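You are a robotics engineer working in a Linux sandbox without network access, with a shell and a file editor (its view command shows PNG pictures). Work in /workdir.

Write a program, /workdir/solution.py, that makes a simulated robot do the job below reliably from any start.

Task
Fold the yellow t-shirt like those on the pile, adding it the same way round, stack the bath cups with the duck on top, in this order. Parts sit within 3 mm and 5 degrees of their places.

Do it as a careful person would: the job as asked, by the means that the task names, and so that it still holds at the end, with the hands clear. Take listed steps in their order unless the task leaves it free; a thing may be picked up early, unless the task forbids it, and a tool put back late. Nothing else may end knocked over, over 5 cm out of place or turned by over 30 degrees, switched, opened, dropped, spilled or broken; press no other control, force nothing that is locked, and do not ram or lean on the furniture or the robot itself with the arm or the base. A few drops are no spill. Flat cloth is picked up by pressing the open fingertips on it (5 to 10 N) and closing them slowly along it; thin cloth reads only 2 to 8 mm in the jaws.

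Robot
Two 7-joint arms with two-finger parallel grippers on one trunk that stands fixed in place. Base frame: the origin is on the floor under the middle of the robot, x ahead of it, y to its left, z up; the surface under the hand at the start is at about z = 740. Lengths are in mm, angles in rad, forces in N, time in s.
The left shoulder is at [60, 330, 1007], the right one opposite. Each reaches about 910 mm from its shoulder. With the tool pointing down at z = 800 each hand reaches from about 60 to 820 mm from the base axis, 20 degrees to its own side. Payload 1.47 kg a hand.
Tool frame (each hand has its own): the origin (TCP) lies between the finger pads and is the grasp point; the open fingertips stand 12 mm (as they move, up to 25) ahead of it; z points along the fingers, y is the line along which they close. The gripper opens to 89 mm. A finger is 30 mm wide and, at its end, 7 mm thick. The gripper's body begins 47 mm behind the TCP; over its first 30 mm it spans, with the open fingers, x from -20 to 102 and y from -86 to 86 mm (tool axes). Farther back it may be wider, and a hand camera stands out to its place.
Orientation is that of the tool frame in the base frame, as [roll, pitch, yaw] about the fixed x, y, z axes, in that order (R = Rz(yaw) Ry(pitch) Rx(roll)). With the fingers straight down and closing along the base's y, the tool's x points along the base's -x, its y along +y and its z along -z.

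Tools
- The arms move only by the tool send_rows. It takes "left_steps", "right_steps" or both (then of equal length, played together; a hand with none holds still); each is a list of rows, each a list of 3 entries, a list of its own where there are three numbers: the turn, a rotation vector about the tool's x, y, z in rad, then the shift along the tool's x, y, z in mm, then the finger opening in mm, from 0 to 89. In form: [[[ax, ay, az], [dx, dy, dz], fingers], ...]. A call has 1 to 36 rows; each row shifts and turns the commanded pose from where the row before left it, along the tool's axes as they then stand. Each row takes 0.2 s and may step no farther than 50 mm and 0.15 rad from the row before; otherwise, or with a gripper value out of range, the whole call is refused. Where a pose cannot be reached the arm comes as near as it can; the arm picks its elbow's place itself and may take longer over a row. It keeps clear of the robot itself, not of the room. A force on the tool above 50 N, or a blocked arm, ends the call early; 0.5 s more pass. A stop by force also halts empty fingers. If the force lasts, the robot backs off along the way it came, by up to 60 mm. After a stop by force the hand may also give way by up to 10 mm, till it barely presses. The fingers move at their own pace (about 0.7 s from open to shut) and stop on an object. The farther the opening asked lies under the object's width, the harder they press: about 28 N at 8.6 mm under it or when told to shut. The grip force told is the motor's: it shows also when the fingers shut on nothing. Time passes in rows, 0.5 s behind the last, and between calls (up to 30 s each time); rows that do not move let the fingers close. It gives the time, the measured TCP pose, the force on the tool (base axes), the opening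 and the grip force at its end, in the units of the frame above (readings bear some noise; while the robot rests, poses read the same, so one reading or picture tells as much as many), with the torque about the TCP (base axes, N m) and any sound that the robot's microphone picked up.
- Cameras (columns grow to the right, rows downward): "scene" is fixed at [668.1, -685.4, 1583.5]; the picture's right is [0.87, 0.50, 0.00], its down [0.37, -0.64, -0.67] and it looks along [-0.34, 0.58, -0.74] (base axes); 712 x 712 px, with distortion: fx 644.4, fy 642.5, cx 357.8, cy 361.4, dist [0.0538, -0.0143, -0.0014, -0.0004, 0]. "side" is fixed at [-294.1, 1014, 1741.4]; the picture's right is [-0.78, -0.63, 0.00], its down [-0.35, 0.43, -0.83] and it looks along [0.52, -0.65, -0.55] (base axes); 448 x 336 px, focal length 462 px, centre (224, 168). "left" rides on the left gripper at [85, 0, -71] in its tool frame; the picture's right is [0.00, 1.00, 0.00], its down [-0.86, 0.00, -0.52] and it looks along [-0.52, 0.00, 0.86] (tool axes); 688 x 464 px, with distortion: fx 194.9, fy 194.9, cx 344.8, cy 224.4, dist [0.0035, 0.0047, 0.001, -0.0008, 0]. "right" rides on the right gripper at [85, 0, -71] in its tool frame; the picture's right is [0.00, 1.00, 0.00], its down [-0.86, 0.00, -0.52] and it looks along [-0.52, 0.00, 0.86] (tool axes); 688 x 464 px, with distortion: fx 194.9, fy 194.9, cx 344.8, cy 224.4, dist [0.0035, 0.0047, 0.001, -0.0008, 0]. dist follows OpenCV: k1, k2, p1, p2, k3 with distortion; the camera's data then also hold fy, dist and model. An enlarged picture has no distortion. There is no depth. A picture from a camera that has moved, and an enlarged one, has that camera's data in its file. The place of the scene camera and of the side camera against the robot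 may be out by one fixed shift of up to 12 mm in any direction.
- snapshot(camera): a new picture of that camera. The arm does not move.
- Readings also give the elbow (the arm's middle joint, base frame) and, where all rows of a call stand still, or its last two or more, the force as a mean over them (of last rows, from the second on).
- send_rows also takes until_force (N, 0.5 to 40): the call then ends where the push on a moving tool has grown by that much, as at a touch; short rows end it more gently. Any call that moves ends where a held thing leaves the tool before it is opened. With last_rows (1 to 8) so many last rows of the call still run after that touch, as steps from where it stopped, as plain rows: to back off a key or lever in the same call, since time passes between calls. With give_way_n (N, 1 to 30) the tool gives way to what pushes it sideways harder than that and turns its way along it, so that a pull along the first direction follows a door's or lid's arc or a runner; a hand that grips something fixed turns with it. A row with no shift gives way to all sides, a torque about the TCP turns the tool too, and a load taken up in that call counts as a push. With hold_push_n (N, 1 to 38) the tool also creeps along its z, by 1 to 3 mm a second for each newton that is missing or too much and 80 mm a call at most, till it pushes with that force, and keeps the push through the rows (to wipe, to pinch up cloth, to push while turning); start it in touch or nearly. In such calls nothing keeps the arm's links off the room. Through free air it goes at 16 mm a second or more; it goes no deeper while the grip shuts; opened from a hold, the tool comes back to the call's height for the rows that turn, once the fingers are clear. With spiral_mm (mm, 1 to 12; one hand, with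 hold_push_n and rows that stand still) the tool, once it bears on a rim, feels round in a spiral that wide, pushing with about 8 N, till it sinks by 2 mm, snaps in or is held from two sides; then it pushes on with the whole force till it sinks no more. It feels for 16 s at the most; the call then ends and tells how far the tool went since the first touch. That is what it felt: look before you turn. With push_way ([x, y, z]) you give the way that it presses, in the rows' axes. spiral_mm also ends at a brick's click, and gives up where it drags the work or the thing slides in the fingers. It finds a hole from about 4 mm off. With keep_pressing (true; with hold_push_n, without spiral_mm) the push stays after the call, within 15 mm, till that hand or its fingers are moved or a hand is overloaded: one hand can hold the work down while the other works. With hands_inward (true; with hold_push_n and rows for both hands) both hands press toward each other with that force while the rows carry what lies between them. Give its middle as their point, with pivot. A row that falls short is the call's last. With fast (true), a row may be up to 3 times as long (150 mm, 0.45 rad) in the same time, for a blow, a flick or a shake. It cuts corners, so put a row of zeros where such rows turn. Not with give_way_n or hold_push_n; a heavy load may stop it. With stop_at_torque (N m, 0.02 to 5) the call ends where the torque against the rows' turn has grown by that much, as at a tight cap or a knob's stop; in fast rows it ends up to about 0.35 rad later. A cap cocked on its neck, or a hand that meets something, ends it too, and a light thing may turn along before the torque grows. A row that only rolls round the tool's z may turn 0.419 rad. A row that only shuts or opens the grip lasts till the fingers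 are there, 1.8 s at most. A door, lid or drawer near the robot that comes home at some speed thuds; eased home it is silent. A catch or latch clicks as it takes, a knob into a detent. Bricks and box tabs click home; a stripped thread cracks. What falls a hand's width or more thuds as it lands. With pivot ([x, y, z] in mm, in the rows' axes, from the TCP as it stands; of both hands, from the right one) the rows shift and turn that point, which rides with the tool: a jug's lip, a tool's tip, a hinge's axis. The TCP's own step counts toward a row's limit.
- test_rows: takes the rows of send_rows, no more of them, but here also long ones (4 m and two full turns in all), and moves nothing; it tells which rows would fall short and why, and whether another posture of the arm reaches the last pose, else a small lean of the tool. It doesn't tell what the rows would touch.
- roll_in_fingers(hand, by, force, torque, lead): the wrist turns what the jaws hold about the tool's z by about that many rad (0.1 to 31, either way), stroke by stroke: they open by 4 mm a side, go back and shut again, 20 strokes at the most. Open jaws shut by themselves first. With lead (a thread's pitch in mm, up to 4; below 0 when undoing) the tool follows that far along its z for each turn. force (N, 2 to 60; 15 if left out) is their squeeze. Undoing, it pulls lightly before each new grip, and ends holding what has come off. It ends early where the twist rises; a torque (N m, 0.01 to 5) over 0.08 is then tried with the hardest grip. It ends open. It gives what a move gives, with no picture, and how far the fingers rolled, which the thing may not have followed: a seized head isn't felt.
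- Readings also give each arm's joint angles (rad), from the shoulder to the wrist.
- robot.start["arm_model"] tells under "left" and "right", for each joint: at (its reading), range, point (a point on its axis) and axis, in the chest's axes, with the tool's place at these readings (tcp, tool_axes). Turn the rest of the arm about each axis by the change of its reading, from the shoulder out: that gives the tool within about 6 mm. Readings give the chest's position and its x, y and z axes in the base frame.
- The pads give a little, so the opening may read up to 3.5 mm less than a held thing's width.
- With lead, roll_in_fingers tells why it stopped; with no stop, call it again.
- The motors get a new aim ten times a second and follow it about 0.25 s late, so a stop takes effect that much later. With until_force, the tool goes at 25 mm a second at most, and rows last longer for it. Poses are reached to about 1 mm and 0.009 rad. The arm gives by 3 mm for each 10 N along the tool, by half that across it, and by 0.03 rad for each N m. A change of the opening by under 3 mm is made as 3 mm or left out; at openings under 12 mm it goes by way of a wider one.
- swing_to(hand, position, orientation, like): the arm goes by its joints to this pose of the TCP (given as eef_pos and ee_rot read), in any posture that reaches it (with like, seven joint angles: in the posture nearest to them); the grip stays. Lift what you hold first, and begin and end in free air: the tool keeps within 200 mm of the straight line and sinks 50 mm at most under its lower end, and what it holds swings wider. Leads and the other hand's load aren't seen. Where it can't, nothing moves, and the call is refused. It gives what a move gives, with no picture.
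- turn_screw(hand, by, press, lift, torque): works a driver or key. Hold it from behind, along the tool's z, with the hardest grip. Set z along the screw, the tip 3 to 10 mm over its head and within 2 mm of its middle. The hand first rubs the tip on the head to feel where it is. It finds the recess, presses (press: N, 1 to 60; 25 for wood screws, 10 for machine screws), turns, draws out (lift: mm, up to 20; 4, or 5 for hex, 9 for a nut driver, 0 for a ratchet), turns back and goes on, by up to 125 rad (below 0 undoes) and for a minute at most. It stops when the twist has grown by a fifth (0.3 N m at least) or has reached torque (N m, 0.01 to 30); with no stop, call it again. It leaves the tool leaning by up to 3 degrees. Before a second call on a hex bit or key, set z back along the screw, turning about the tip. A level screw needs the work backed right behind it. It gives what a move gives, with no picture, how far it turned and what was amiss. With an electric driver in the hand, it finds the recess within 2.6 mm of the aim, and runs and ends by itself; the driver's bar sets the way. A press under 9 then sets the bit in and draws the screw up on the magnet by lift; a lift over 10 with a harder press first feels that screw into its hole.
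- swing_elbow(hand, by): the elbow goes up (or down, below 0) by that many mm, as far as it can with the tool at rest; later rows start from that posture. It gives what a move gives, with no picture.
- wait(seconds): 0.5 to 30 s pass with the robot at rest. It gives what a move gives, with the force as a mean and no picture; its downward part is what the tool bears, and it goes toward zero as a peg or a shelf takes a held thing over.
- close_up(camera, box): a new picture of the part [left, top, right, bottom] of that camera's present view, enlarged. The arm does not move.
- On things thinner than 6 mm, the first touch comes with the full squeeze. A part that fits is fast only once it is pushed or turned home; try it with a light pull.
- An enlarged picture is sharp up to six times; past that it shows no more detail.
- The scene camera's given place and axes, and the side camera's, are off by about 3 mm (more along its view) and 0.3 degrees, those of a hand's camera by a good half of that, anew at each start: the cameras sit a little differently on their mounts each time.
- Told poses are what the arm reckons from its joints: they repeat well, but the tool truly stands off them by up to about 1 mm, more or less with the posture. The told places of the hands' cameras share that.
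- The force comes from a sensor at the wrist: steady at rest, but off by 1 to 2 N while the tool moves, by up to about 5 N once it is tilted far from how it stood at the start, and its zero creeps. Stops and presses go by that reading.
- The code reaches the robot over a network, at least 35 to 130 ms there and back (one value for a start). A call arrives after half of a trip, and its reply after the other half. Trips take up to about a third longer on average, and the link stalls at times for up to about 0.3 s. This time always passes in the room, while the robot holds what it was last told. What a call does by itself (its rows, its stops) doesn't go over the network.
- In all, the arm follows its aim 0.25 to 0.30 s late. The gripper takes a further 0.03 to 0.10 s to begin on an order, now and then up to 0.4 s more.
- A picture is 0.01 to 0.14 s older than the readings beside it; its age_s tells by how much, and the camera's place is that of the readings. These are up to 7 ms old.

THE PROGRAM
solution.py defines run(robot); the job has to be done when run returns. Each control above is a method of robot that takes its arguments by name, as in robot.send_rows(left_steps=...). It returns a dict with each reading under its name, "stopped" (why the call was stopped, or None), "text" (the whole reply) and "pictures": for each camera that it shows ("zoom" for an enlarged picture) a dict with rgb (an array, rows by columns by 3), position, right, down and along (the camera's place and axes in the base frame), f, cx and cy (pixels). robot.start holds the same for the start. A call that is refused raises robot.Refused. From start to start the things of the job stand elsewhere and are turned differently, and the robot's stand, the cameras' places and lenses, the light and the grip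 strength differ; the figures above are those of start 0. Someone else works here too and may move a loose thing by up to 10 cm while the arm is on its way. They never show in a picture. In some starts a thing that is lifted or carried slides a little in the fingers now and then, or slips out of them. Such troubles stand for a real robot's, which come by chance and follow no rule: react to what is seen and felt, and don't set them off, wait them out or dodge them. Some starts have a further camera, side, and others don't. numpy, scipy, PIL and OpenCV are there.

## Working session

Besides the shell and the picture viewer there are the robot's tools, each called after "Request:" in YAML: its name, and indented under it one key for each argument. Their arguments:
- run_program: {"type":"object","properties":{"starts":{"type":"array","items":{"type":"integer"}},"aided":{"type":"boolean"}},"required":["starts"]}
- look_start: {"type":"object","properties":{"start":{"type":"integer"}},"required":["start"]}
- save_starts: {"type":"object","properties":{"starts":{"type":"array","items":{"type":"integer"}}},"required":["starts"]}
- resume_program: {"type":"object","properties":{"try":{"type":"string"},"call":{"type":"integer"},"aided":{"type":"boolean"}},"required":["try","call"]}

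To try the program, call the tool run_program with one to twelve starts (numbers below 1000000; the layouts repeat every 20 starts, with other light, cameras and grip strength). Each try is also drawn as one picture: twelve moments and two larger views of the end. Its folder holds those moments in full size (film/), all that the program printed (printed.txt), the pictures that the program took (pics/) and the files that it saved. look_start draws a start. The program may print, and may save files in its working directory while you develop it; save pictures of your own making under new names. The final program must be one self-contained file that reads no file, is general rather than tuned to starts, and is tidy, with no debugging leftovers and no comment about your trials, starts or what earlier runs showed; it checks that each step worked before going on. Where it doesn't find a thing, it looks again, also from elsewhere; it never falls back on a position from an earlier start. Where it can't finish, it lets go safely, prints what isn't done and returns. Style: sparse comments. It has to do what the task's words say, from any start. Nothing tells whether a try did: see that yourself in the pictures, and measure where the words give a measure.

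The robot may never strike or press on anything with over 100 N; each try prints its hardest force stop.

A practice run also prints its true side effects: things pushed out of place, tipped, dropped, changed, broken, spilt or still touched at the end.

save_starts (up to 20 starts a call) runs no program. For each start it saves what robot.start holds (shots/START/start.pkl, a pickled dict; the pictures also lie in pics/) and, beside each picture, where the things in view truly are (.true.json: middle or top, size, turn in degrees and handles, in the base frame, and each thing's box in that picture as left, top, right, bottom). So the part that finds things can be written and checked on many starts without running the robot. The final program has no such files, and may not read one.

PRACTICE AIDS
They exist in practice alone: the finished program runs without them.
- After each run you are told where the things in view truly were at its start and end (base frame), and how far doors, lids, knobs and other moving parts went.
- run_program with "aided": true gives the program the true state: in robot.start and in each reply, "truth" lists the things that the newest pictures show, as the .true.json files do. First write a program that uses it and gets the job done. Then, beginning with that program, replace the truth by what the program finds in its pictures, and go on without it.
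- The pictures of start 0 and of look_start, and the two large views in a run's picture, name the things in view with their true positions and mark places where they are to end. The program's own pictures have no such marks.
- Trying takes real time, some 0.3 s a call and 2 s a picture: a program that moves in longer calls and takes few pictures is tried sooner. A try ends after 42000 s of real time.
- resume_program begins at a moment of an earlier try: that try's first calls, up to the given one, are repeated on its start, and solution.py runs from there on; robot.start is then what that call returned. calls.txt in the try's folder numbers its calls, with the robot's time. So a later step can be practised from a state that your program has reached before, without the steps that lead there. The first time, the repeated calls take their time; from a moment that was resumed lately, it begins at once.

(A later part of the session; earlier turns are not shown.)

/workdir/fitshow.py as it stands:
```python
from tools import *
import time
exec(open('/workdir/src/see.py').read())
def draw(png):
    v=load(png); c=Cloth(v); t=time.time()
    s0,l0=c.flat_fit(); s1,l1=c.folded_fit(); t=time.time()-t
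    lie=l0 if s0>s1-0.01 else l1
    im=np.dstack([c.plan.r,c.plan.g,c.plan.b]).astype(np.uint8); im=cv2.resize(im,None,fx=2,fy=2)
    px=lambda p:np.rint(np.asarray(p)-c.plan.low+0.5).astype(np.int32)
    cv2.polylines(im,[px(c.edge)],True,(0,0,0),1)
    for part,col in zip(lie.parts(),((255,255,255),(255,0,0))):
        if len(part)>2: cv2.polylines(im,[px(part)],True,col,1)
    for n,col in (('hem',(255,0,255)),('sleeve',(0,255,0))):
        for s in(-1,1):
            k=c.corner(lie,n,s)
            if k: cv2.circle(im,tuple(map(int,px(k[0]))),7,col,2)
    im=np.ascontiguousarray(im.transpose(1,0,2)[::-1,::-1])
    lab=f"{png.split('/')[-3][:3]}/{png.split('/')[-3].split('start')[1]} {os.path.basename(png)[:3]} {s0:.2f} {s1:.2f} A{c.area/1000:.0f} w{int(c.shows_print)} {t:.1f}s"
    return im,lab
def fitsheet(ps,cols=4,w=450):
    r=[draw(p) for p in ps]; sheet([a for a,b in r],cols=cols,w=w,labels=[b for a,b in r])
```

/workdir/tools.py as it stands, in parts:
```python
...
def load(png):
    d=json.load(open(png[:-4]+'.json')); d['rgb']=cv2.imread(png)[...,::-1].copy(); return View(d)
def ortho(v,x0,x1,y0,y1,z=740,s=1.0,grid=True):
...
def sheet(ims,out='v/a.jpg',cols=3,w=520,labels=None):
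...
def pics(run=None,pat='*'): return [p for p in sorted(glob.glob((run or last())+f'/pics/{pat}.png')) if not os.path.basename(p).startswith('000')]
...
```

View /workdir/v/a.jpg

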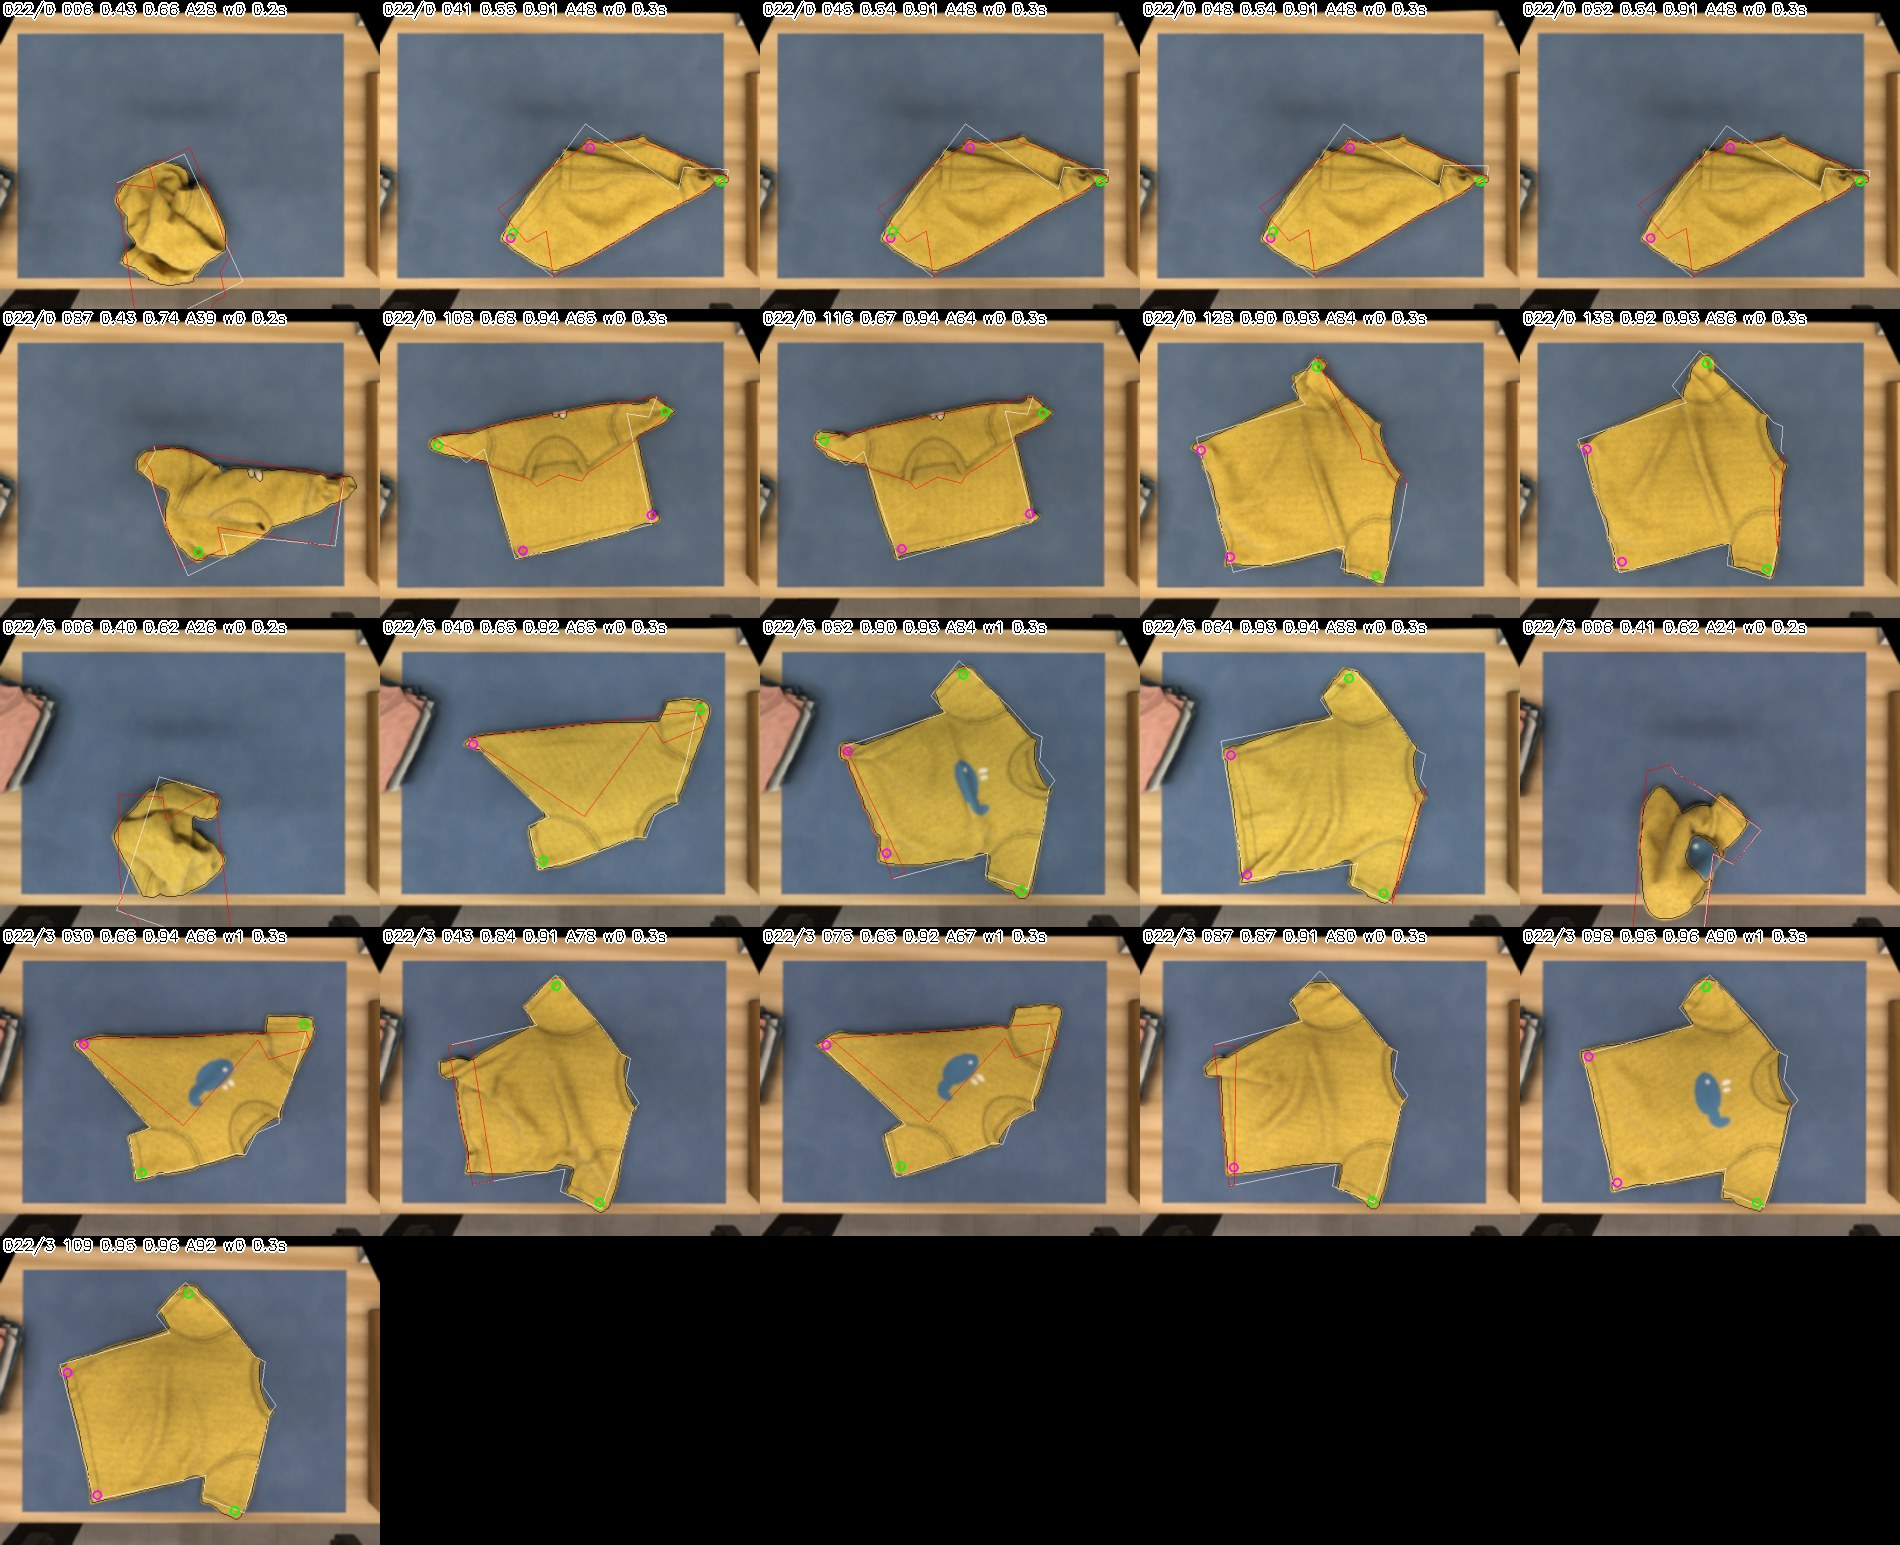

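```bash
cd /workdir; cat > /tmp/b.py <<'E'
import sys; sys.path.insert(0,'/workdir')
from fitshow import *
ps=pics(glob.glob(f'/workdir/runs/{sys.argv[1]}')[0],'*zoom')
ims=[];labs=[]
for p in ps:
    v=load(p)
    ims.append(ortho(v,270,780,-760,-120,745,1.5,False)); labs.append(os.path.basename(p)[:3]+(' S' if v.origin[2]>1100 and abs(v.origin[1]+435)<30 else ''))
sheet(ims,cols=6,w=320,labels=labs)
E
cp /tmp/b.py allzoom.py; python3 allzoom.py 022_start13; grep -E '#|drape|far_end' runs/022_start13/log.txt | cut -c1-170 | head -70
```

```text
  # pile [606, -133] -16
  # spread 0.49 [393, -316, -2.46, 1.07, -0.84] False {1: None, -1: None} {1: None, -1: None} []
[111|27.6] drape L[360 -60 951] y2.22 l0.00 o39.4 f[ 0.3 -0.1  0.1] R[ 495 -694  762] y4.71 l0.00 o3.7 f[0.  0.  0.2]
[131|29.4] far_end L[ 400 -230  920] y2.12 l0.50 o39.4 f[ 0.1  0.1 -0.2] R[ 495 -694  762] y4.71 l0.00 o3.7 f[-0.1  0.3  0. ]
[232|45.9] drape L[360 -61 950] y2.12 l0.01 o39.4 f[0.4 0.2 0.2] R[ 495 -695  766] y4.72 l0.00 o3.1 f[-0.2  0.3 -0.3]
[246|47.5] far_end L[ 401 -229  921] y2.12 l0.50 o39.4 f[ 0.5  0.4 -0.2] R[ 495 -694  766] y4.72 l0.00 o3.1 f[-0.2  0.3 -0.1]
  # spread 0.64 [642, -480, 1.75, 0.17, 0.53] False {1: None, -1: None} {1: None, -1: None} []
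[534|85.6] drape L[360 -60 950] y2.22 l0.00 o40.5 f[-0.1 -0.2 -0.3] R[ 494 -695  765] y4.71 l0.00 o2.4 f[-0.4  0.5 -0.2]
[548|87.2] far_end L[ 400 -230  920] y2.12 l0.50 o40.5 f[0.  0.4 0.1] R[ 494 -695  765] y4.71 l0.00 o2.4 f[-0.2  0.5 -0.3]
  # spread 0.95 [635, -438, 4.11, 0.18, -25] True {1: None, -1: [[635, -635], [-0.83, 0.56]]} {1: None, -1: [[414, -557], [0.58, 0.82]]} []
[772|124.3] drape L[359 -60 950] y2.23 l0.00 o40.5 f[-0.2  0.6 -0.1] R[ 494 -695  764] y4.71 l0.01 o3.1 f[0.  0.6 0.2]
[785|126.0] far_end L[ 400 -230  920] y2.12 l0.50 o40.5 f[ 0.3  0.5 -0.1] R[ 494 -695  764] y4.71 l0.01 o3.1 f[-0.3  0.2  0.1]
[858|142.7] drape L[359 -60 949] y2.12 l0.00 o40.5 f[-0.3  0.5  0.3] R[ 494 -694  763] y4.71 l0.00 o3.7 f[-0.3  0.7  0.1]
[871|144.4] far_end L[ 400 -230  919] y2.12 l0.49 o40.5 f[0.5 0.5 0.2] R[ 494 -694  763] y4.71 l0.00 o3.7 f[-0.4  0.4 -0.3]
[960|162.2] drape L[361 -60 950] y2.12 l0.00 o40.5 f[0.  0.1 0. ] R[ 496 -693  764] y4.71 l0.00 o3.1 f[-0.4  0.1 -0.4]
[972|164.1] far_end L[ 400 -230  920] y2.11 l0.50 o40.5 f[0.  0.1 0.3] R[ 496 -694  764] y4.71 l0.00 o3.1 f[-0.2  0.1 -0.2]
  # spread 0.85 [522, -517, 2.64, -0.18, 12] False {1: None, -1: None} {1: None, -1: None} []
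[1069|187.2] drape L[360 -60 951] y2.23 l0.01 o40.5 f[0.  0.4 0. ] R[ 495 -695  765] y4.71 l0.00 o2.4 f[-0.3  0.8  0.2]
[1081|188.8] far_end L[ 400 -230  920] y2.12 l0.50 o40.5 f[0.  0.1 0.1] R[ 495 -695  765] y4.71 l0.00 o2.4 f[-0.1  0.2 -0.3]
  # spread 0.6 [645, -450, 2.72, -0.13, 8.41] False {1: None, -1: None} {1: None, -1: None} []
[1298|226.8] drape L[359 -61 950] y2.23 l0.00 o39.1 f[-0.1  0.4  0. ] R[ 494 -694  763] y4.71 l0.00 o3.7 f[-0.5  0.8  0. ]
[1309|228.6] far_end L[ 400 -230  920] y2.11 l0.50 o39.1 f[-0.5  0.5 -0.1] R[ 495 -694  764] y4.71 l0.00 o3.7 f[-0.6  0.2 -0.1]
  # spread 0.68 [642, -476, 4.96, 0.25, 0.07] False {1: None, -1: None} {1: None, -1: None} []
[1533|267.9] drape L[359 -60 950] y2.23 l0.01 o40.1 f[ 0.  -0.1  0.1] R[ 495 -695  765] y4.71 l0.00 o3.1 f[-0.4  0.2  0.2]
[1552|270.3] far_end L[ 401 -229  920] y2.12 l0.50 o40.1 f[0.  0.2 0.4] R[ 495 -695  764] y4.71 l0.00 o3.1 f[-0.4  0.2 -0.1]
  # spread 0.96 [535, -480, 3.3, 0.14, 82] False {1: [[358, -393], [-0.16, 0.99]], -1: [[397, -610], [-0.16, 0.99]]} {1: [[570, -281], [-0.16, 0.99]], -1: [[631, -662], [
  # spread 0.91 [506, -425, 1.75, 1.87, 132] False {1: None, -1: None} {1: [[695, -474], [0.98, 0.17]], -1: [[328, -521], [0.98, 0.17]]} []
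[1891|336.5] drape L[360 -60 949] y2.23 l0.00 o38.8 f[-0.2  0.1 -0.3] R[ 495 -694  766] y4.71 l0.00 o3.7 f[-0.1  0.7  0.2]
[1905|338.3] far_end L[ 400 -230  920] y2.12 l0.50 o38.8 f[-0.2  0.1  0.1] R[ 495 -695  766] y4.71 l0.00 o3.7 f[-0.5 -0.1  0.1]
[1979|355.2] drape L[360 -60 951] y2.12 l0.01 o38.8 f[-0.3  0.6 -0.2] R[ 494 -694  762] y4.71 l0.00 o2.7 f[0.  0.5 0. ]
[1990|356.9] far_end L[ 399 -231  920] y2.12 l0.50 o38.8 f[-0.2  0.1  0.3] R[ 495 -694  763] y4.71 l0.00 o2.7 f[-0.2  0.1 -0.2]
  # spread 0.88 [584, -511, 0.8, 0.1, 42] True {1: None, -1: [[614, -333], [0.72, -0.7]]} {1: [[635, -700], [0.72, -0.7]], -1: [[394, -437], [0.72, -0.7]]} []
[2235|397.6] drape L[360 -60 948] y2.23 l0.00 o38.4 f[ 0.4  0.5 -0.3] R[ 495 -696  764] y4.72 l0.00 o2.7 f[-0.4  0.4  0.1]
[2250|399.2] far_end L[ 400 -231  921] y2.12 l0.50 o38.4 f[0.5 0.6 0.8] R[ 495 -696  764] y4.72 l0.00 o2.7 f[-0.5  0.3 -0.2]
  # spread 0.91 [574, -450, 0.94, 0.18, 33] True {1: None, -1: [[574, -277], [0.81, -0.59]]} {1: None, -1: [[379, -403], [0.81, -0.59]]} [-1]
  # spread 0.88 [503, -426, 1.8, 1.82, 105] False {1: None, -1: None} {1: [[697, -467], [0.97, 0.23]], -1: [[326, -538], [0.97, 0.23]]} []
[2753|467.7] drape L[361 -60 950] y2.23 l0.00 o40.8 f[ 0.1  0.3 -0.3] R[ 496 -694  765] y4.71 l0.01 o3.1 f[-0.5  0.2  0.2]
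[2782|470.1] far_end L[ 401 -230  920] y2.12 l0.50 o40.8 f[ 0.3  0.3 -0.2] R[ 496 -694  765] y4.71 l0.00 o3.1 f[-0.4  0.3  0.3]
[2933|489.1] drape L[360 -60 951] y2.12 l0.00 o40.8 f[ 0.2  0.1 -0.1] R[ 496 -695  764] y4.72 l0.00 o2.7 f[-0.6  0.2  0.1]
[2961|490.8] far_end L[ 399 -230  920] y2.11 l0.50 o40.8 f[-0.1  0.  -0.4] R[ 496 -695  763] y4.72 l0.00 o2.7 f[-0.8  0.4  0.4]
[3108|508.9] drape L[360 -60 950] y2.12 l0.00 o40.8 f[ 0.2  0.5 -0.4] R[ 497 -694  765] y4.72 l0.00 o4.8 f[-0.9  0.1 -0.1]
[3126|510.6] far_end L[ 399 -230  920] y2.12 l0.50 o40.8 f[-0.4  0.   0. ] R[ 497 -694  765] y4.72 l0.00 o4.8 f[-0.7  0.5 -0.2]
  # spread 0.7 [542, -564, 1.35, -0.22, 0.45] False {1: None, -1: None} {1: None, -1: None} []
[3326|538.2] drape L[360 -60 950] y2.23 l0.00 o40.8 f[ 0.3  0.4 -0.3] R[ 497 -693  764] y4.72 l0.00 o3.7 f[-0.6  0.2  0.1]
[3346|539.9] far_end L[ 399 -230  919] y2.12 l0.49 o40.8 f[-0.2  0.3  0.1] R[ 497 -693  764] y4.72 l0.00 o3.7 f[-0.7  0.3  0.1]
[3452|558.2] drape L[361 -60 950] y2.12 l0.01 o40.8 f[0.1 0.  0.1] R[ 496 -694  764] y4.72 l0.01 o3.7 f[-0.8 -0.2  0.1]
[3467|560.0] far_end L[ 400 -230  920] y2.12 l0.50 o40.8 f[-0.6  0.3  0. ] R[ 496 -694  763] y4.71 l0.01 o3.7 f[-0.9 -0.1  0.2]
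[3633|581.0] drape L[360 -60 950] y2.11 l0.00 o40.8 f[-0.1  0.3 -0.2] R[ 495 -695  763] y4.71 l0.00 o3.1 f[-0.7  0.   0.1]
[3652|582.9] far_end L[ 400 -231  920] y2.11 l0.50 o40.8 f[-0.3  0.3  0.4] R[ 494 -695  763] y4.71 l0.00 o3.1 f[-0.8  0.  -0.1]
  # spread 0.83 [396, -549, -1.47, 3.25, -0.14] False {1: None, -1: None} {1: None, -1: None} []
[3751|605.1] drape L[360 -60 951] y2.23 l0.01 o40.8 f[ 0.1  0.1 -0.3] R[ 495 -694  764] y4.71 l0.00 o2.4 f[-0.9  0.8  0.1]
[3768|606.9] far_end L[ 399 -230  920] y2.12 l0.50 o40.8 f[ 0.   0.6 -0.4] R[ 494 -694  764] y4.71 l0.00 o2.4 f[-0.8  0.4 -0.1]
[3875|622.8] drape L[359 -60 949] y2.12 l0.00 o40.8 f[-0.1  0.   0. ] R[ 495 -695  762] y4.71 l0.00 o3.7 f[-0.6  0.3  0.1]
[3893|624.6] far_end L[ 400 -230  920] y2.11 l0.49 o40.8 f[ 0.   0.2 -0.2] R[ 495 -695  762] y4.71 l0.00 o3.7 f[-0.9  0.   0.1]
[3989|641.7] drape L[360 -60 949] y2.12 l0.00 o40.8 f[-0.2  0.4 -0.3] R[ 494 -695  763] y4.71 l0.00 o3.1 f[-0.7  0.4  0.5]
[4008|643.6] far_end L[ 401 -230  919] y2.12 l0.50 o40.8 f[-0.2  0.2  0.1] R[ 494 -695  763] y4.71 l0.00 o3.1 f[-0.8 -0.2  0.3]
  # spread 0.73 [536, -525, 2.91, -0.02, 2.89] False {1: None, -1: None} {1: None, -1: None} []
[4114|666.2] drape L[361 -59 950] y2.23 l0.00 o40.8 f[-0.4  0.1 -0.3] R[ 495 -695  762] y4.72 l0.00 o4.4 f[-0.9  0.3  0.8]
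[4130|668.0] far_end L[ 399 -231  920] y2.11 l0.50 o40.8 f[-0.7 -0.1 -0.1] R[ 495 -695  762] y4.72 l0.00 o4.4 f[-0.8  0.1  0.3]
[4235|685.7] drape L[360 -60 949] y2.12 l0.01 o40.8 f[0.  0.1 0. ] R[ 494 -696  763] y4.71 l0.00 o3.1 f[-0.7  0.2  0.3]
[4252|687.4] far_end L[ 401 -230  919] y2.12 l0.49 o40.8 f[ 0.  -0.2 -0.5] R[ 493 -696  763] y4.71 l0.00 o3.1 f[-0.8 -0.2  0.1]
[4348|702.8] drape L[359 -60 950] y2.12 l0.00 o40.8 f[-0.2  0.  -0.2] R[ 495 -694  764] y4.72 l0.00 o3.1 f[-0.7 -0.3  0.2]
[4366|704.5] far_end L[ 400 -230  920] y2.12 l0.50 o40.8 f[-0.7  0.1  0.1] R[ 495 -694  764] y4.71 l0.00 o3.1 f[-0.8 -0.3  0.4]
```

View /workdir/v/a.jpg

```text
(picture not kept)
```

```bash
cd /workdir; cat src/x.py; for r in 016 018 020 021; do echo "=== $r"; sed -n '/^def run/,$p' runs/${r}_start11/solution.py; done
```

```text
def pinch_as(A, hand, xy, yaw, lean, gap=30, level=TABLE, force=4):
    A.go(hand, to(at(xy, level + 100), yaw, lean, gap), to(at(xy, level + 30), lean=lean))
    assert A.arrived
    A.go(hand, to(at(xy, level - 8)), until_force=force)
    tell(A, "touch", [hand])
    A.grip(0, hand)
    tell(A, "shut", [hand])


def pinch(A, hand, xy, along, gap=30, level=TABLE, force=4):
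    yaw = easy_yaw(hand, xy, bearing(along) - math.pi / 2)
    lean = within_reach(hand, to(at(xy, level + 20), yaw, (0, 0), gap))[4:6]
    if np.linalg.norm(lean) > 0.1:
        middle = outward(hand, xy) + math.pi
        yaw = middle + np.clip(yaw - middle, -0.4, 0.4)
        lean = within_reach(hand, to(at(xy, level + 20), yaw, (0, 0), gap), -heading(yaw))[4:6]
    assert np.linalg.norm(lean) < 0.9
    A.go(hand, to(at(xy, level + 100), yaw, lean, gap), to(at(xy, level + 24), lean=lean))
    assert A.arrived
    A.go(hand, to(at(xy, level - 8)), until_force=force)
    tell(A, "touch", [hand])
    A.grip(0, hand)
    tell(A, "shut", [hand])


def survey(A, hand="right"):
    A.go(hand, to((590, -430, 1080), math.pi, (0, 0), 89))
    return A.look(hand, [170, 50, 520, 280])


def own(A):
    return np.array(shirt_truth(A)["own_corners"])[:, :2]


def pair(x, z, y, w):
    return {"left": to((x, y, z), lean=(0, 0)), "right": to((x, y - w, z), lean=(0, 0))}


def let_go(A, *hands):
    A.grip(40, *hands)
    A.move({h: to(A.tip(h) + 80 * UP) for h in hands})


class Frame:
    def __init__(self, neck, v):
        self.o, self.v = np.array(neck, float), unit(v)
        self.u = np.array([self.v[1], -self.v[0]])

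    def __call__(self, u, v):
        return self.o + u * self.u + v * self.v


def arc(a, b, height, end=750, n=6):
    a, b = np.asarray(a, float)[:2], np.asarray(b, float)[:2]
    out = []
    for t in np.arange(1, n + 1) / n:
        s = (1 - math.cos(math.pi * t)) / 2
        out.append(at(a + s * (b - a), 743 + (end - 743) * s + height * math.sin(math.pi * t)))
    return out


def peek(A, c=(500, -436)):
    A.go("right", to(A.tip("right") + 60 * UP), to((c[0] + 70, c[1], 1000), math.pi, (0, 0), 89))
    return A.look("right", [170, 50, 520, 280])


def carry(A, a, b, height, end=752):
    n = unit(np.subtract(b, a))
    pinch(A, "right", a + 8 * n, n, gap=30)
    A.go("right", *[to(p) for p in arc(a + 8 * n, b - 12 * n, height, end)])
    A.grip(24, "right")
    peek(A)
    tell_shirt(A)
=== 016
def run(robot):
    A = Arms(robot)
    F = Frame((515.5, -623), (11, 322))
    side_fold(A, F, 1)
    pinch(A, "left", F(-107, 326), F.u, gap=28)
    pinch(A, "right", F(-192, 108), F.u, gap=28)
    side_fold(A, F, -1)
    tell(A, "end")
=== 018
def run(robot):
    A = Arms(robot)
    F = Frame((517, -622), (6, 322))
    A.go("right", to((640, -400, 900)))
    pinch_as(A, "left", F(-50, 331), math.pi, (0.3, 0))
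    pinch_as(A, "right", F(60, 333), math.pi, (-0.15, 0))
    l, r = A.tip("left"), A.tip("right")
    def two(y, z):
        return {"left": to((l[0] - 8, y, z), lean=(0.3, 0)), "right": to((r[0] - 8, y, z))}
    A.move(two(-300, 790), two(-280, 850), two(-205, 895))
    tell(A, "up"); tell_shirt(A)
    A.look("left"); A.look("scene"); tell_shirt(A)
    A.move(two(-290, 890), two(-350, 865), two(-390, 825))
    tell(A, "over")
    A.look("scene")
    A.grip(20, *HANDS)
    A.move(two(-400, 870), {"left": to((380, -150, 900), lean=(0, 0)), "right": to((570, -370, 1000), math.pi, (0, 0), 89)})
    A.look("right", [170, 50, 520, 280]); A.look("scene")
    tell(A, "end"); tell_shirt(A)
=== 020
def run(robot):
    A = Arms(robot)
    joints(A)
    A.go("right", to((640, -330, 900)))
    pinch_as(A, "left", (450, -293), math.pi, (0.42, 0), 46, force=5)
    pinch_as(A, "right", (574, -299), math.pi, (-0.2, 0), 46, force=5)
    assert A.opening("right") > 2
    l, r = A.tip("left"), A.tip("right")
    w = np.linalg.norm((l - r)[:2])
    def two(p, z, a):
        e = heading(a)
        return {"left": to(at(p - e * w / 2, z), a + math.pi, 0.42 * e), "right": to(at(p + e * w / 2, z), a + math.pi, -0.2 * e)}
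    m = (l + r)[:2] / 2
    d = heading(math.radians(34)); c = np.array([629, -115]); a = bearing(d) - math.pi / 2
    A.move(two(m + (0, -25), 830, 0), two(m + (0, -90), 900, 0), two(m + (0, -110), 990, 0))
    A.look("left"); A.look("scene"); tell_shirt(A); joints(A)
    A.move(two(c + 100 * d, 1000, a), two(c + 100 * d, 960, a))
    tell(A, "over"); A.look("scene"); tell_shirt(A); joints(A)
    A.move(two(c + 40 * d, 935, a), two(c - 35 * d, 875, a), two(c - 75 * d, 816, a))
    tell(A, "down"); A.look("scene"); joints(A)
    A.grip(24, *HANDS)
    A.move(two(c - 90 * d, 830, a), two(c - 90 * d, 900, a), {"left": to((380, 100, 950), lean=(0, 0)), "right": to(at(c + (30, 0), 1020), math.pi, (0, 0), 89)})
    A.look("right", [220, 70, 470, 270]); A.look("scene")
    tell(A, "end"); tell_shirt(A)
=== 021
def run(robot):
    A = Arms(robot)
    d = heading(math.radians(34)); c = np.array([605, -138]); e = heading(math.radians(-56))
    for b, a in ((-62, -25), (-62, 25), (-15, -25), (-15, 25), (35, -25), (35, 25)):
        p = c + b * d + a * e
        A.go("right", to(at(p, 865), math.radians(34) + math.pi, (0, 0), 50), to(at(p, 835)))
        A.go("right", to(at(p, 795)), until_force=8)
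        tell(A, "press", ["right"])
        A.go("right", to(at(p, 865)))
        A.look("side"); tell_shirt(A)
    A.go("right", to(at(c + (50, 20), 1020), math.pi, (0, 0), 89))
    A.look("right", [220, 70, 470, 270]); A.look("scene", [100, 280, 320, 480]); tell_shirt(A)
```

```bash
cd /workdir; sed -n '/^def side_fold/,/^def run/p' runs/016_start11/solution.py; python3 - <<'E'
from tools import *
ps=pics('runs/016_start11')[-3:]+pics('runs/018_start11')[-5:]+pics('runs/020_start11')[-6:]+pics('runs/021_start11')[-2:]
ims=[load(p).rgb for p in ps]
ims=[i[150:560,60:660] if 'scene' in p else i for i,p in zip(ims,ps)]
sheet(ims,cols=4,w=480,labels=[p.split('/')[1][:3]+os.path.basename(p)[:-4] for p in ps])
E
```

```text
def side_fold(A, F, s, f=79, roots=None):
    n = -s * F.u
    paths = {}
    for h in HANDS:
        p = A.tip(h)[:2]
        r = (p - F(s * f, 0)) @ -n
        paths[h] = arc(p, p + 2 * r * n, min(0.7 * r + 10, 70), 752 if h == "left" else 754)
    A.move(*({h: to(paths[h][i], lean=(0, 0)) for h in HANDS} for i in range(6)))
    tell(A, "folded")
    A.look("right"); A.look("left")
    A.grip(16, *HANDS)
    A.move({h: to(A.tip(h) + at(35 * n, 0)) for h in HANDS}, speed=20)
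    A.move({h: to(A.tip(h) + at(10 * n, 80)) for h in HANDS}, {"left": to((380, -150, 900), lean=(0, 0)), "right": to((570, -436, 1000), math.pi, (0, 0), 89)})
    A.look("right", [170, 50, 520, 280])
    tell_shirt(A)


def run(robot):
```

View /workdir/v/a.jpg

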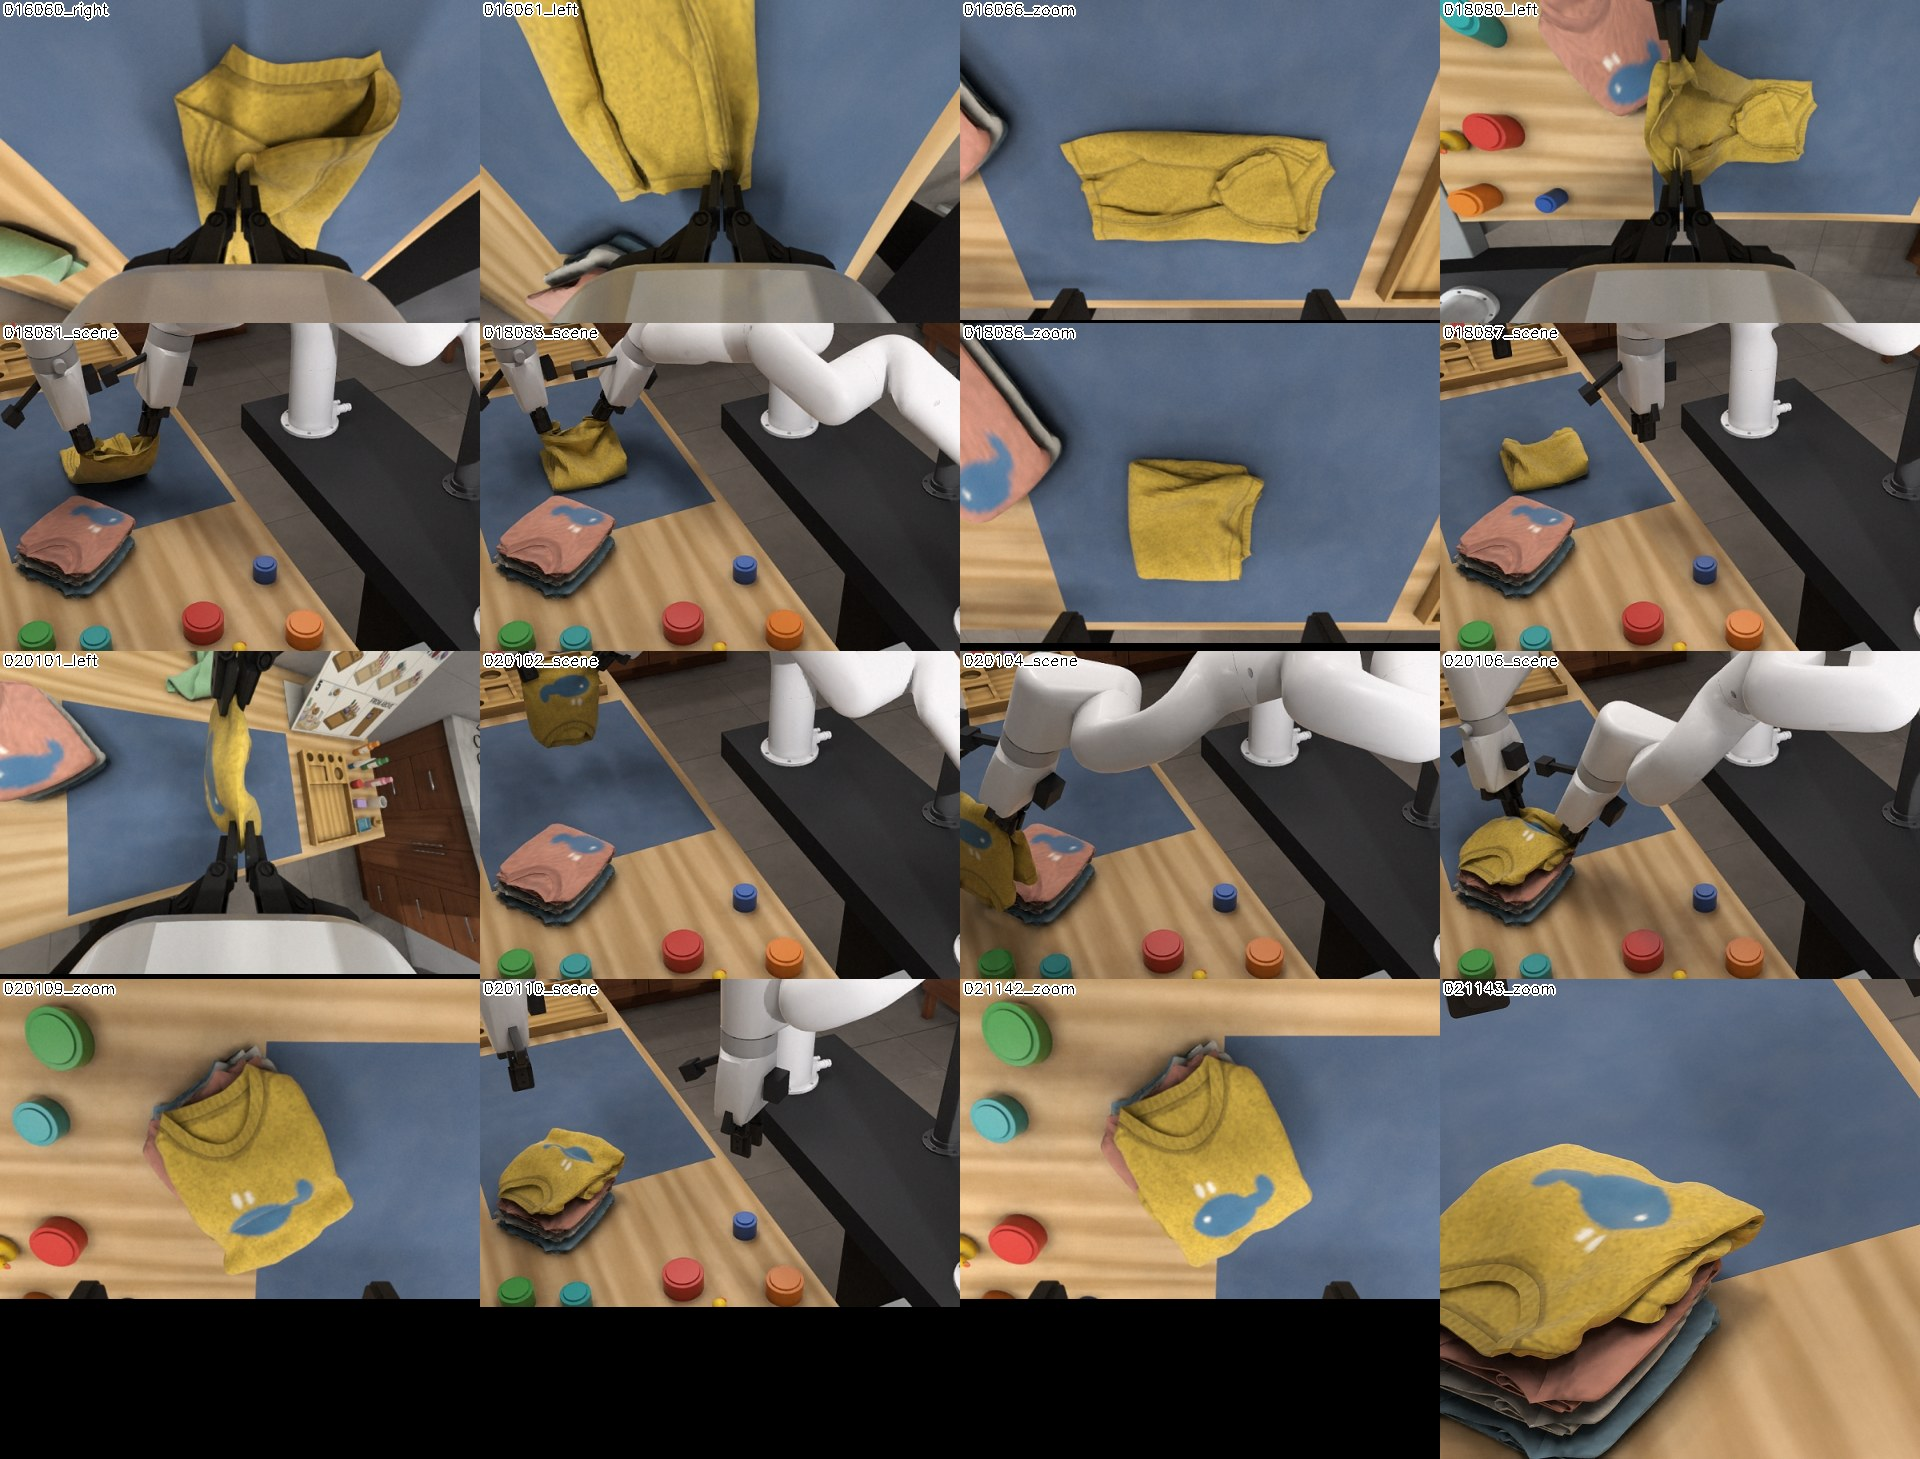

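```bash
cd /workdir; python3 - <<'E'
import json,glob,pickle
print(open(glob.glob('shots/0/pics/*scene.true.json')[0]).read()[:2600].replace('\n','').replace('  ',''))
for s in range(20):
    T=json.load(open(glob.glob(f'shots/{s}/pics/*scene.true.json')[0]))
    T=T if isinstance(T,list) else T.get('things',T)
    print(s,' '.join(f"{t['name'][:4]}({t['centre'][0]:.0f},{t['centre'][1]:.0f}"+(f",{t['yaw']:.0f}" if 'cup' not in t['name'] else '')+")" for t in T if any(k in t['name'] for k in ('cup','duck','pile','pink'))))
st=pickle.load(open('shots/0/start.pkl','rb'))
print([j['range'] for j in st['arm_model']['left']['joints']] if 'joints' in st['arm_model']['left'] else st['arm_model']['left'])
E
```

```text
{"time_s": 0.0, "things": [{"name": "yellow t-shirt", "centre": [416.0, -413.0, 762.0], "corners": [[353.0, -322.0, 749.0], [381.0, -488.0, 755.0], [485.0, -462.0, 759.0], [489.0, -333.0, 744.0]], "top_z": 808.0, "own_corners": [[443.0, -366.0, 742.0], [473.0, -426.0, 742.0], [445.0, -461.0, 741.0], [350.0, -334.0, 741.0]], "lies_open": 0.28, "neck": [423.0, -442.0, 770.0], "box": [226, 499, 372, 633]}, {"name": "orange bath cup", "centre": [378.0, 224.0, 756.0], "size": [60.0, 58.0, 33.0], "yaw": 90.0, "tilt": 0, "foot_top_z": [740.0, 773.0], "box": [444, 271, 476, 302]}, {"name": "green bath cup", "centre": [700.0, 110.0, 756.0], "size": [54.0, 52.0, 33.0], "yaw": 119.0, "tilt": 0, "foot_top_z": [740.0, 773.0], "box": [593, 373, 632, 409]}, {"name": "teal bath cup", "centre": [620.0, 116.0, 756.0], "size": [48.0, 46.0, 33.0], "yaw": 79.0, "tilt": 0, "foot_top_z": [740.0, 773.0], "box": [550, 354, 582, 386]}, {"name": "blue bath cup", "centre": [422.0, 141.0, 756.0], "size": [42.0, 41.0, 33.0], "yaw": 116.0, "tilt": 0, "foot_top_z": [740.0, 773.0], "box": [452, 307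, 476, 334]}, {"name": "purple bath cup", "centre": [639.0, 215.0, 756.0], "size": [36.0, 35.0, 33.0], "yaw": 89.0, "tilt": 0, "foot_top_z": [740.0, 773.0], "box": [582, 325, 607, 351]}, {"name": "toy duck", "centre": [564.0, 225.0, 760.0], "size": [33.0, 51.0, 41.0], "yaw": -34.0, "tilt": 0, "foot_top_z": [740.0, 781.0], "box": [542, 309, 567, 330]}, {"name": "pump spout", "centre": [484.0, 685.0, 751.0], "size": [26.0, 55.0, 22.0], "yaw": 10.0, "tilt": 0, "foot_top_z": [740.0, 763.0], "box": [582, 176, 594, 189]}, {"name": "pump spout", "centre": [488.0, 603.0, 751.0], "size": [26.0, 55.0, 22.0], "yaw": 25.0, "tilt": 0, "foot_top_z": [740.0, 763.0]}, {"name": "red square bottle", "centre": [485.0, 525.0, 792.0], "size": [50.0, 50.0, 104.0], "yaw": -87.0, "tilt": 0, "foot_top_z": [740.0, 844.0], "box": [549, 182, 587, 236]}, {"name": "pump spout", "centre": [478.0, 768.0, 751.0], "size": [26.0, 55.0, 22.0], "yaw": -15.0, "tilt": 0, "foot_top_z": [740.0, 763.0], "box": [588, 158, 605, 173]}, {"name": "bottle caddy", "centre": [590.0, 710.0, 757.0], "size": [230.0, 100.0, 34.0], "yaw": -90.0, "tilt": 0, "foot_top_z": [740.0, 774.0], "box": [598, 154, 675, 231]}, {"name": "blue square bottle", "centre": [575.0, 525.0, 792.0], "size": [50.0, 50.0, 104.0], "yaw": -84.0, "tilt": 0, "foot_top_z": [740.0, 844.0], "box": [591, 193, 632, 248]}, {"name": "folded pink t-shirt", "centre": [453.0, -49.0, 790.0], "size": [163.0, 178.0, 20.0], "yaw": -110.0, "tilt": 0, "foot_top_z": [780.0, 800.0], "box": [3
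0 oran(378,224) gree(700,110) teal(620,116) blue(422,141) purp(639,215) toy (564,225,-34) fold(453,-49,-110)
1 oran(372,194) gree(765,19) teal(551,220) blue(417,119) purp(690,151) toy (459,225,-58) red (500,130) fold(585,-51,-88)
2 oran(366,196) gree(710,124) teal(582,116) blue(384,113) purp(748,238) toy (571,234,-64) red (500,130) fold(483,-39,-81)
3 oran(359,221) gree(628,88) teal(581,168) blue(407,0) purp(688,217) toy (465,208,-59) red (500,130) fold(580,-60,-100)
4 oran(377,214) gree(702,131) teal(588,145) blue(388,123) purp(635,222) toy (561,224,-44) fold(507,-43,-103)
5 oran(377,227) gree(631,156) teal(535,222) blue(409,121) purp(738,130) toy (464,231,-61) red (500,130) fold(608,-113,-109)
6 oran(362,220) gree(649,159) teal(578,204) blue(401,141) purp(756,105) toy (441,224,-63) red (500,130) fold(468,-34,-72)
7 oran(362,230) gree(700,58) teal(660,145) blue(400,129) purp(762,142) toy (508,230,-73) red (500,130) fold(507,-108,-98)
8 oran(371,202) gree(692,129) teal(538,202) blue(355,70) purp(603,135) toy (457,217,-61) red (500,130) fold(562,-34,-74)
9 oran(349,219) gree(698,21) teal(568,223) blue(364,123) purp(716,99) toy (441,214,-52) fold(511,-57,-84) red (500,130)
10 oran(351,214) gree(759,122) teal(625,151) blue(391,25) purp(611,245) toy (506,208,-74) red (500,130) fold(622,-58,-129)
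11 oran(364,208) gree(740,58) teal(661,102) blue(361,62) purp(684,219) toy (483,220,-49) red (500,130) fold(629,-114,-54)
12 oran(376,199) gree(630,135) teal(531,205) blue(420,47) purp(716,210) toy (460,230,-60) red (500,130) fold(588,-94,-65)
13 oran(365,206) gree(593,29) teal(562,226) blue(375,56) purp(674,176) toy (479,216,-55) fold(603,-121,-105) red (500,130)
14 oran(368,207) gree(721,148) teal(626,159) blue(356,136) purp(673,238) toy (570,234,-59) fold(584,-59,-71)
15 oran(365,220) gree(728,149) teal(653,108) blue(394,129) purp(572,134) toy (564,216,-65) fold(470,-38,-87)
16 oran(368,216) gree(717,0) teal(603,156) blue(374,90) purp(566,235) toy (480,219,-53) red (500,130) fold(532,-22,-83)
17 oran(351,202) gree(699,92) teal(575,125) blue(358,88) purp(647,216) toy (511,235,-69) fold(484,-69,-112)
18 oran(365,193) gree(674,22) teal(596,114) blue(392,87) purp(600,204) toy (459,224,-82) fold(449,-52,-86) red (500,130)
19 oran(367,207) gree(726,167) teal(615,122) blue(467,46) purp(551,223) toy (460,220,-37) red (500,130) fold(629,-104,-91)
{'at': [-0.64647, 0.13701, -0.05934, 1.78233, 0.0096, 1.22417, 2.43247], 'range': [[-3.05433, 3.05433], [-2.02458, 2.05949], [-3.05433, 3.05433], [-0.05236, 3.15905], [-3.05433, 3.05433], [-1.65806, 3.10669], [-3.05433, 3.05433]], 'point': [[60.0, 330.0, 0.0], [60.0, 330.0, 0.0], [91.9, 354.1, 290.3], [131.5, 387.9, 283.1], [396.5, 614.0, 239.0], [396.5, 614.0, 239.0], [454.2, 663.3, 141.9]], 'axis': [[0.0, 0.0, -1.0], [-0.6024, 0.7982, 0.0], [-0.109, -0.0823, -0.9906], [-0.6483, 0.7613, 0.0081], [-0.7138, -0.6115, 0.3413], [-0.6508, 0.7592, -0.001], [0.0007, 0.0019, 1.0]], 'slides': [False, False, False, False, False, False, False], 'tcp': [454.0, 663.0, -7.9], 'tool_axes': [[-1.0, 0.0004, 0.0007], [0.0004, 1.0, -0.0019], [-0.0007, -0.0019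, -1.0]]}
```

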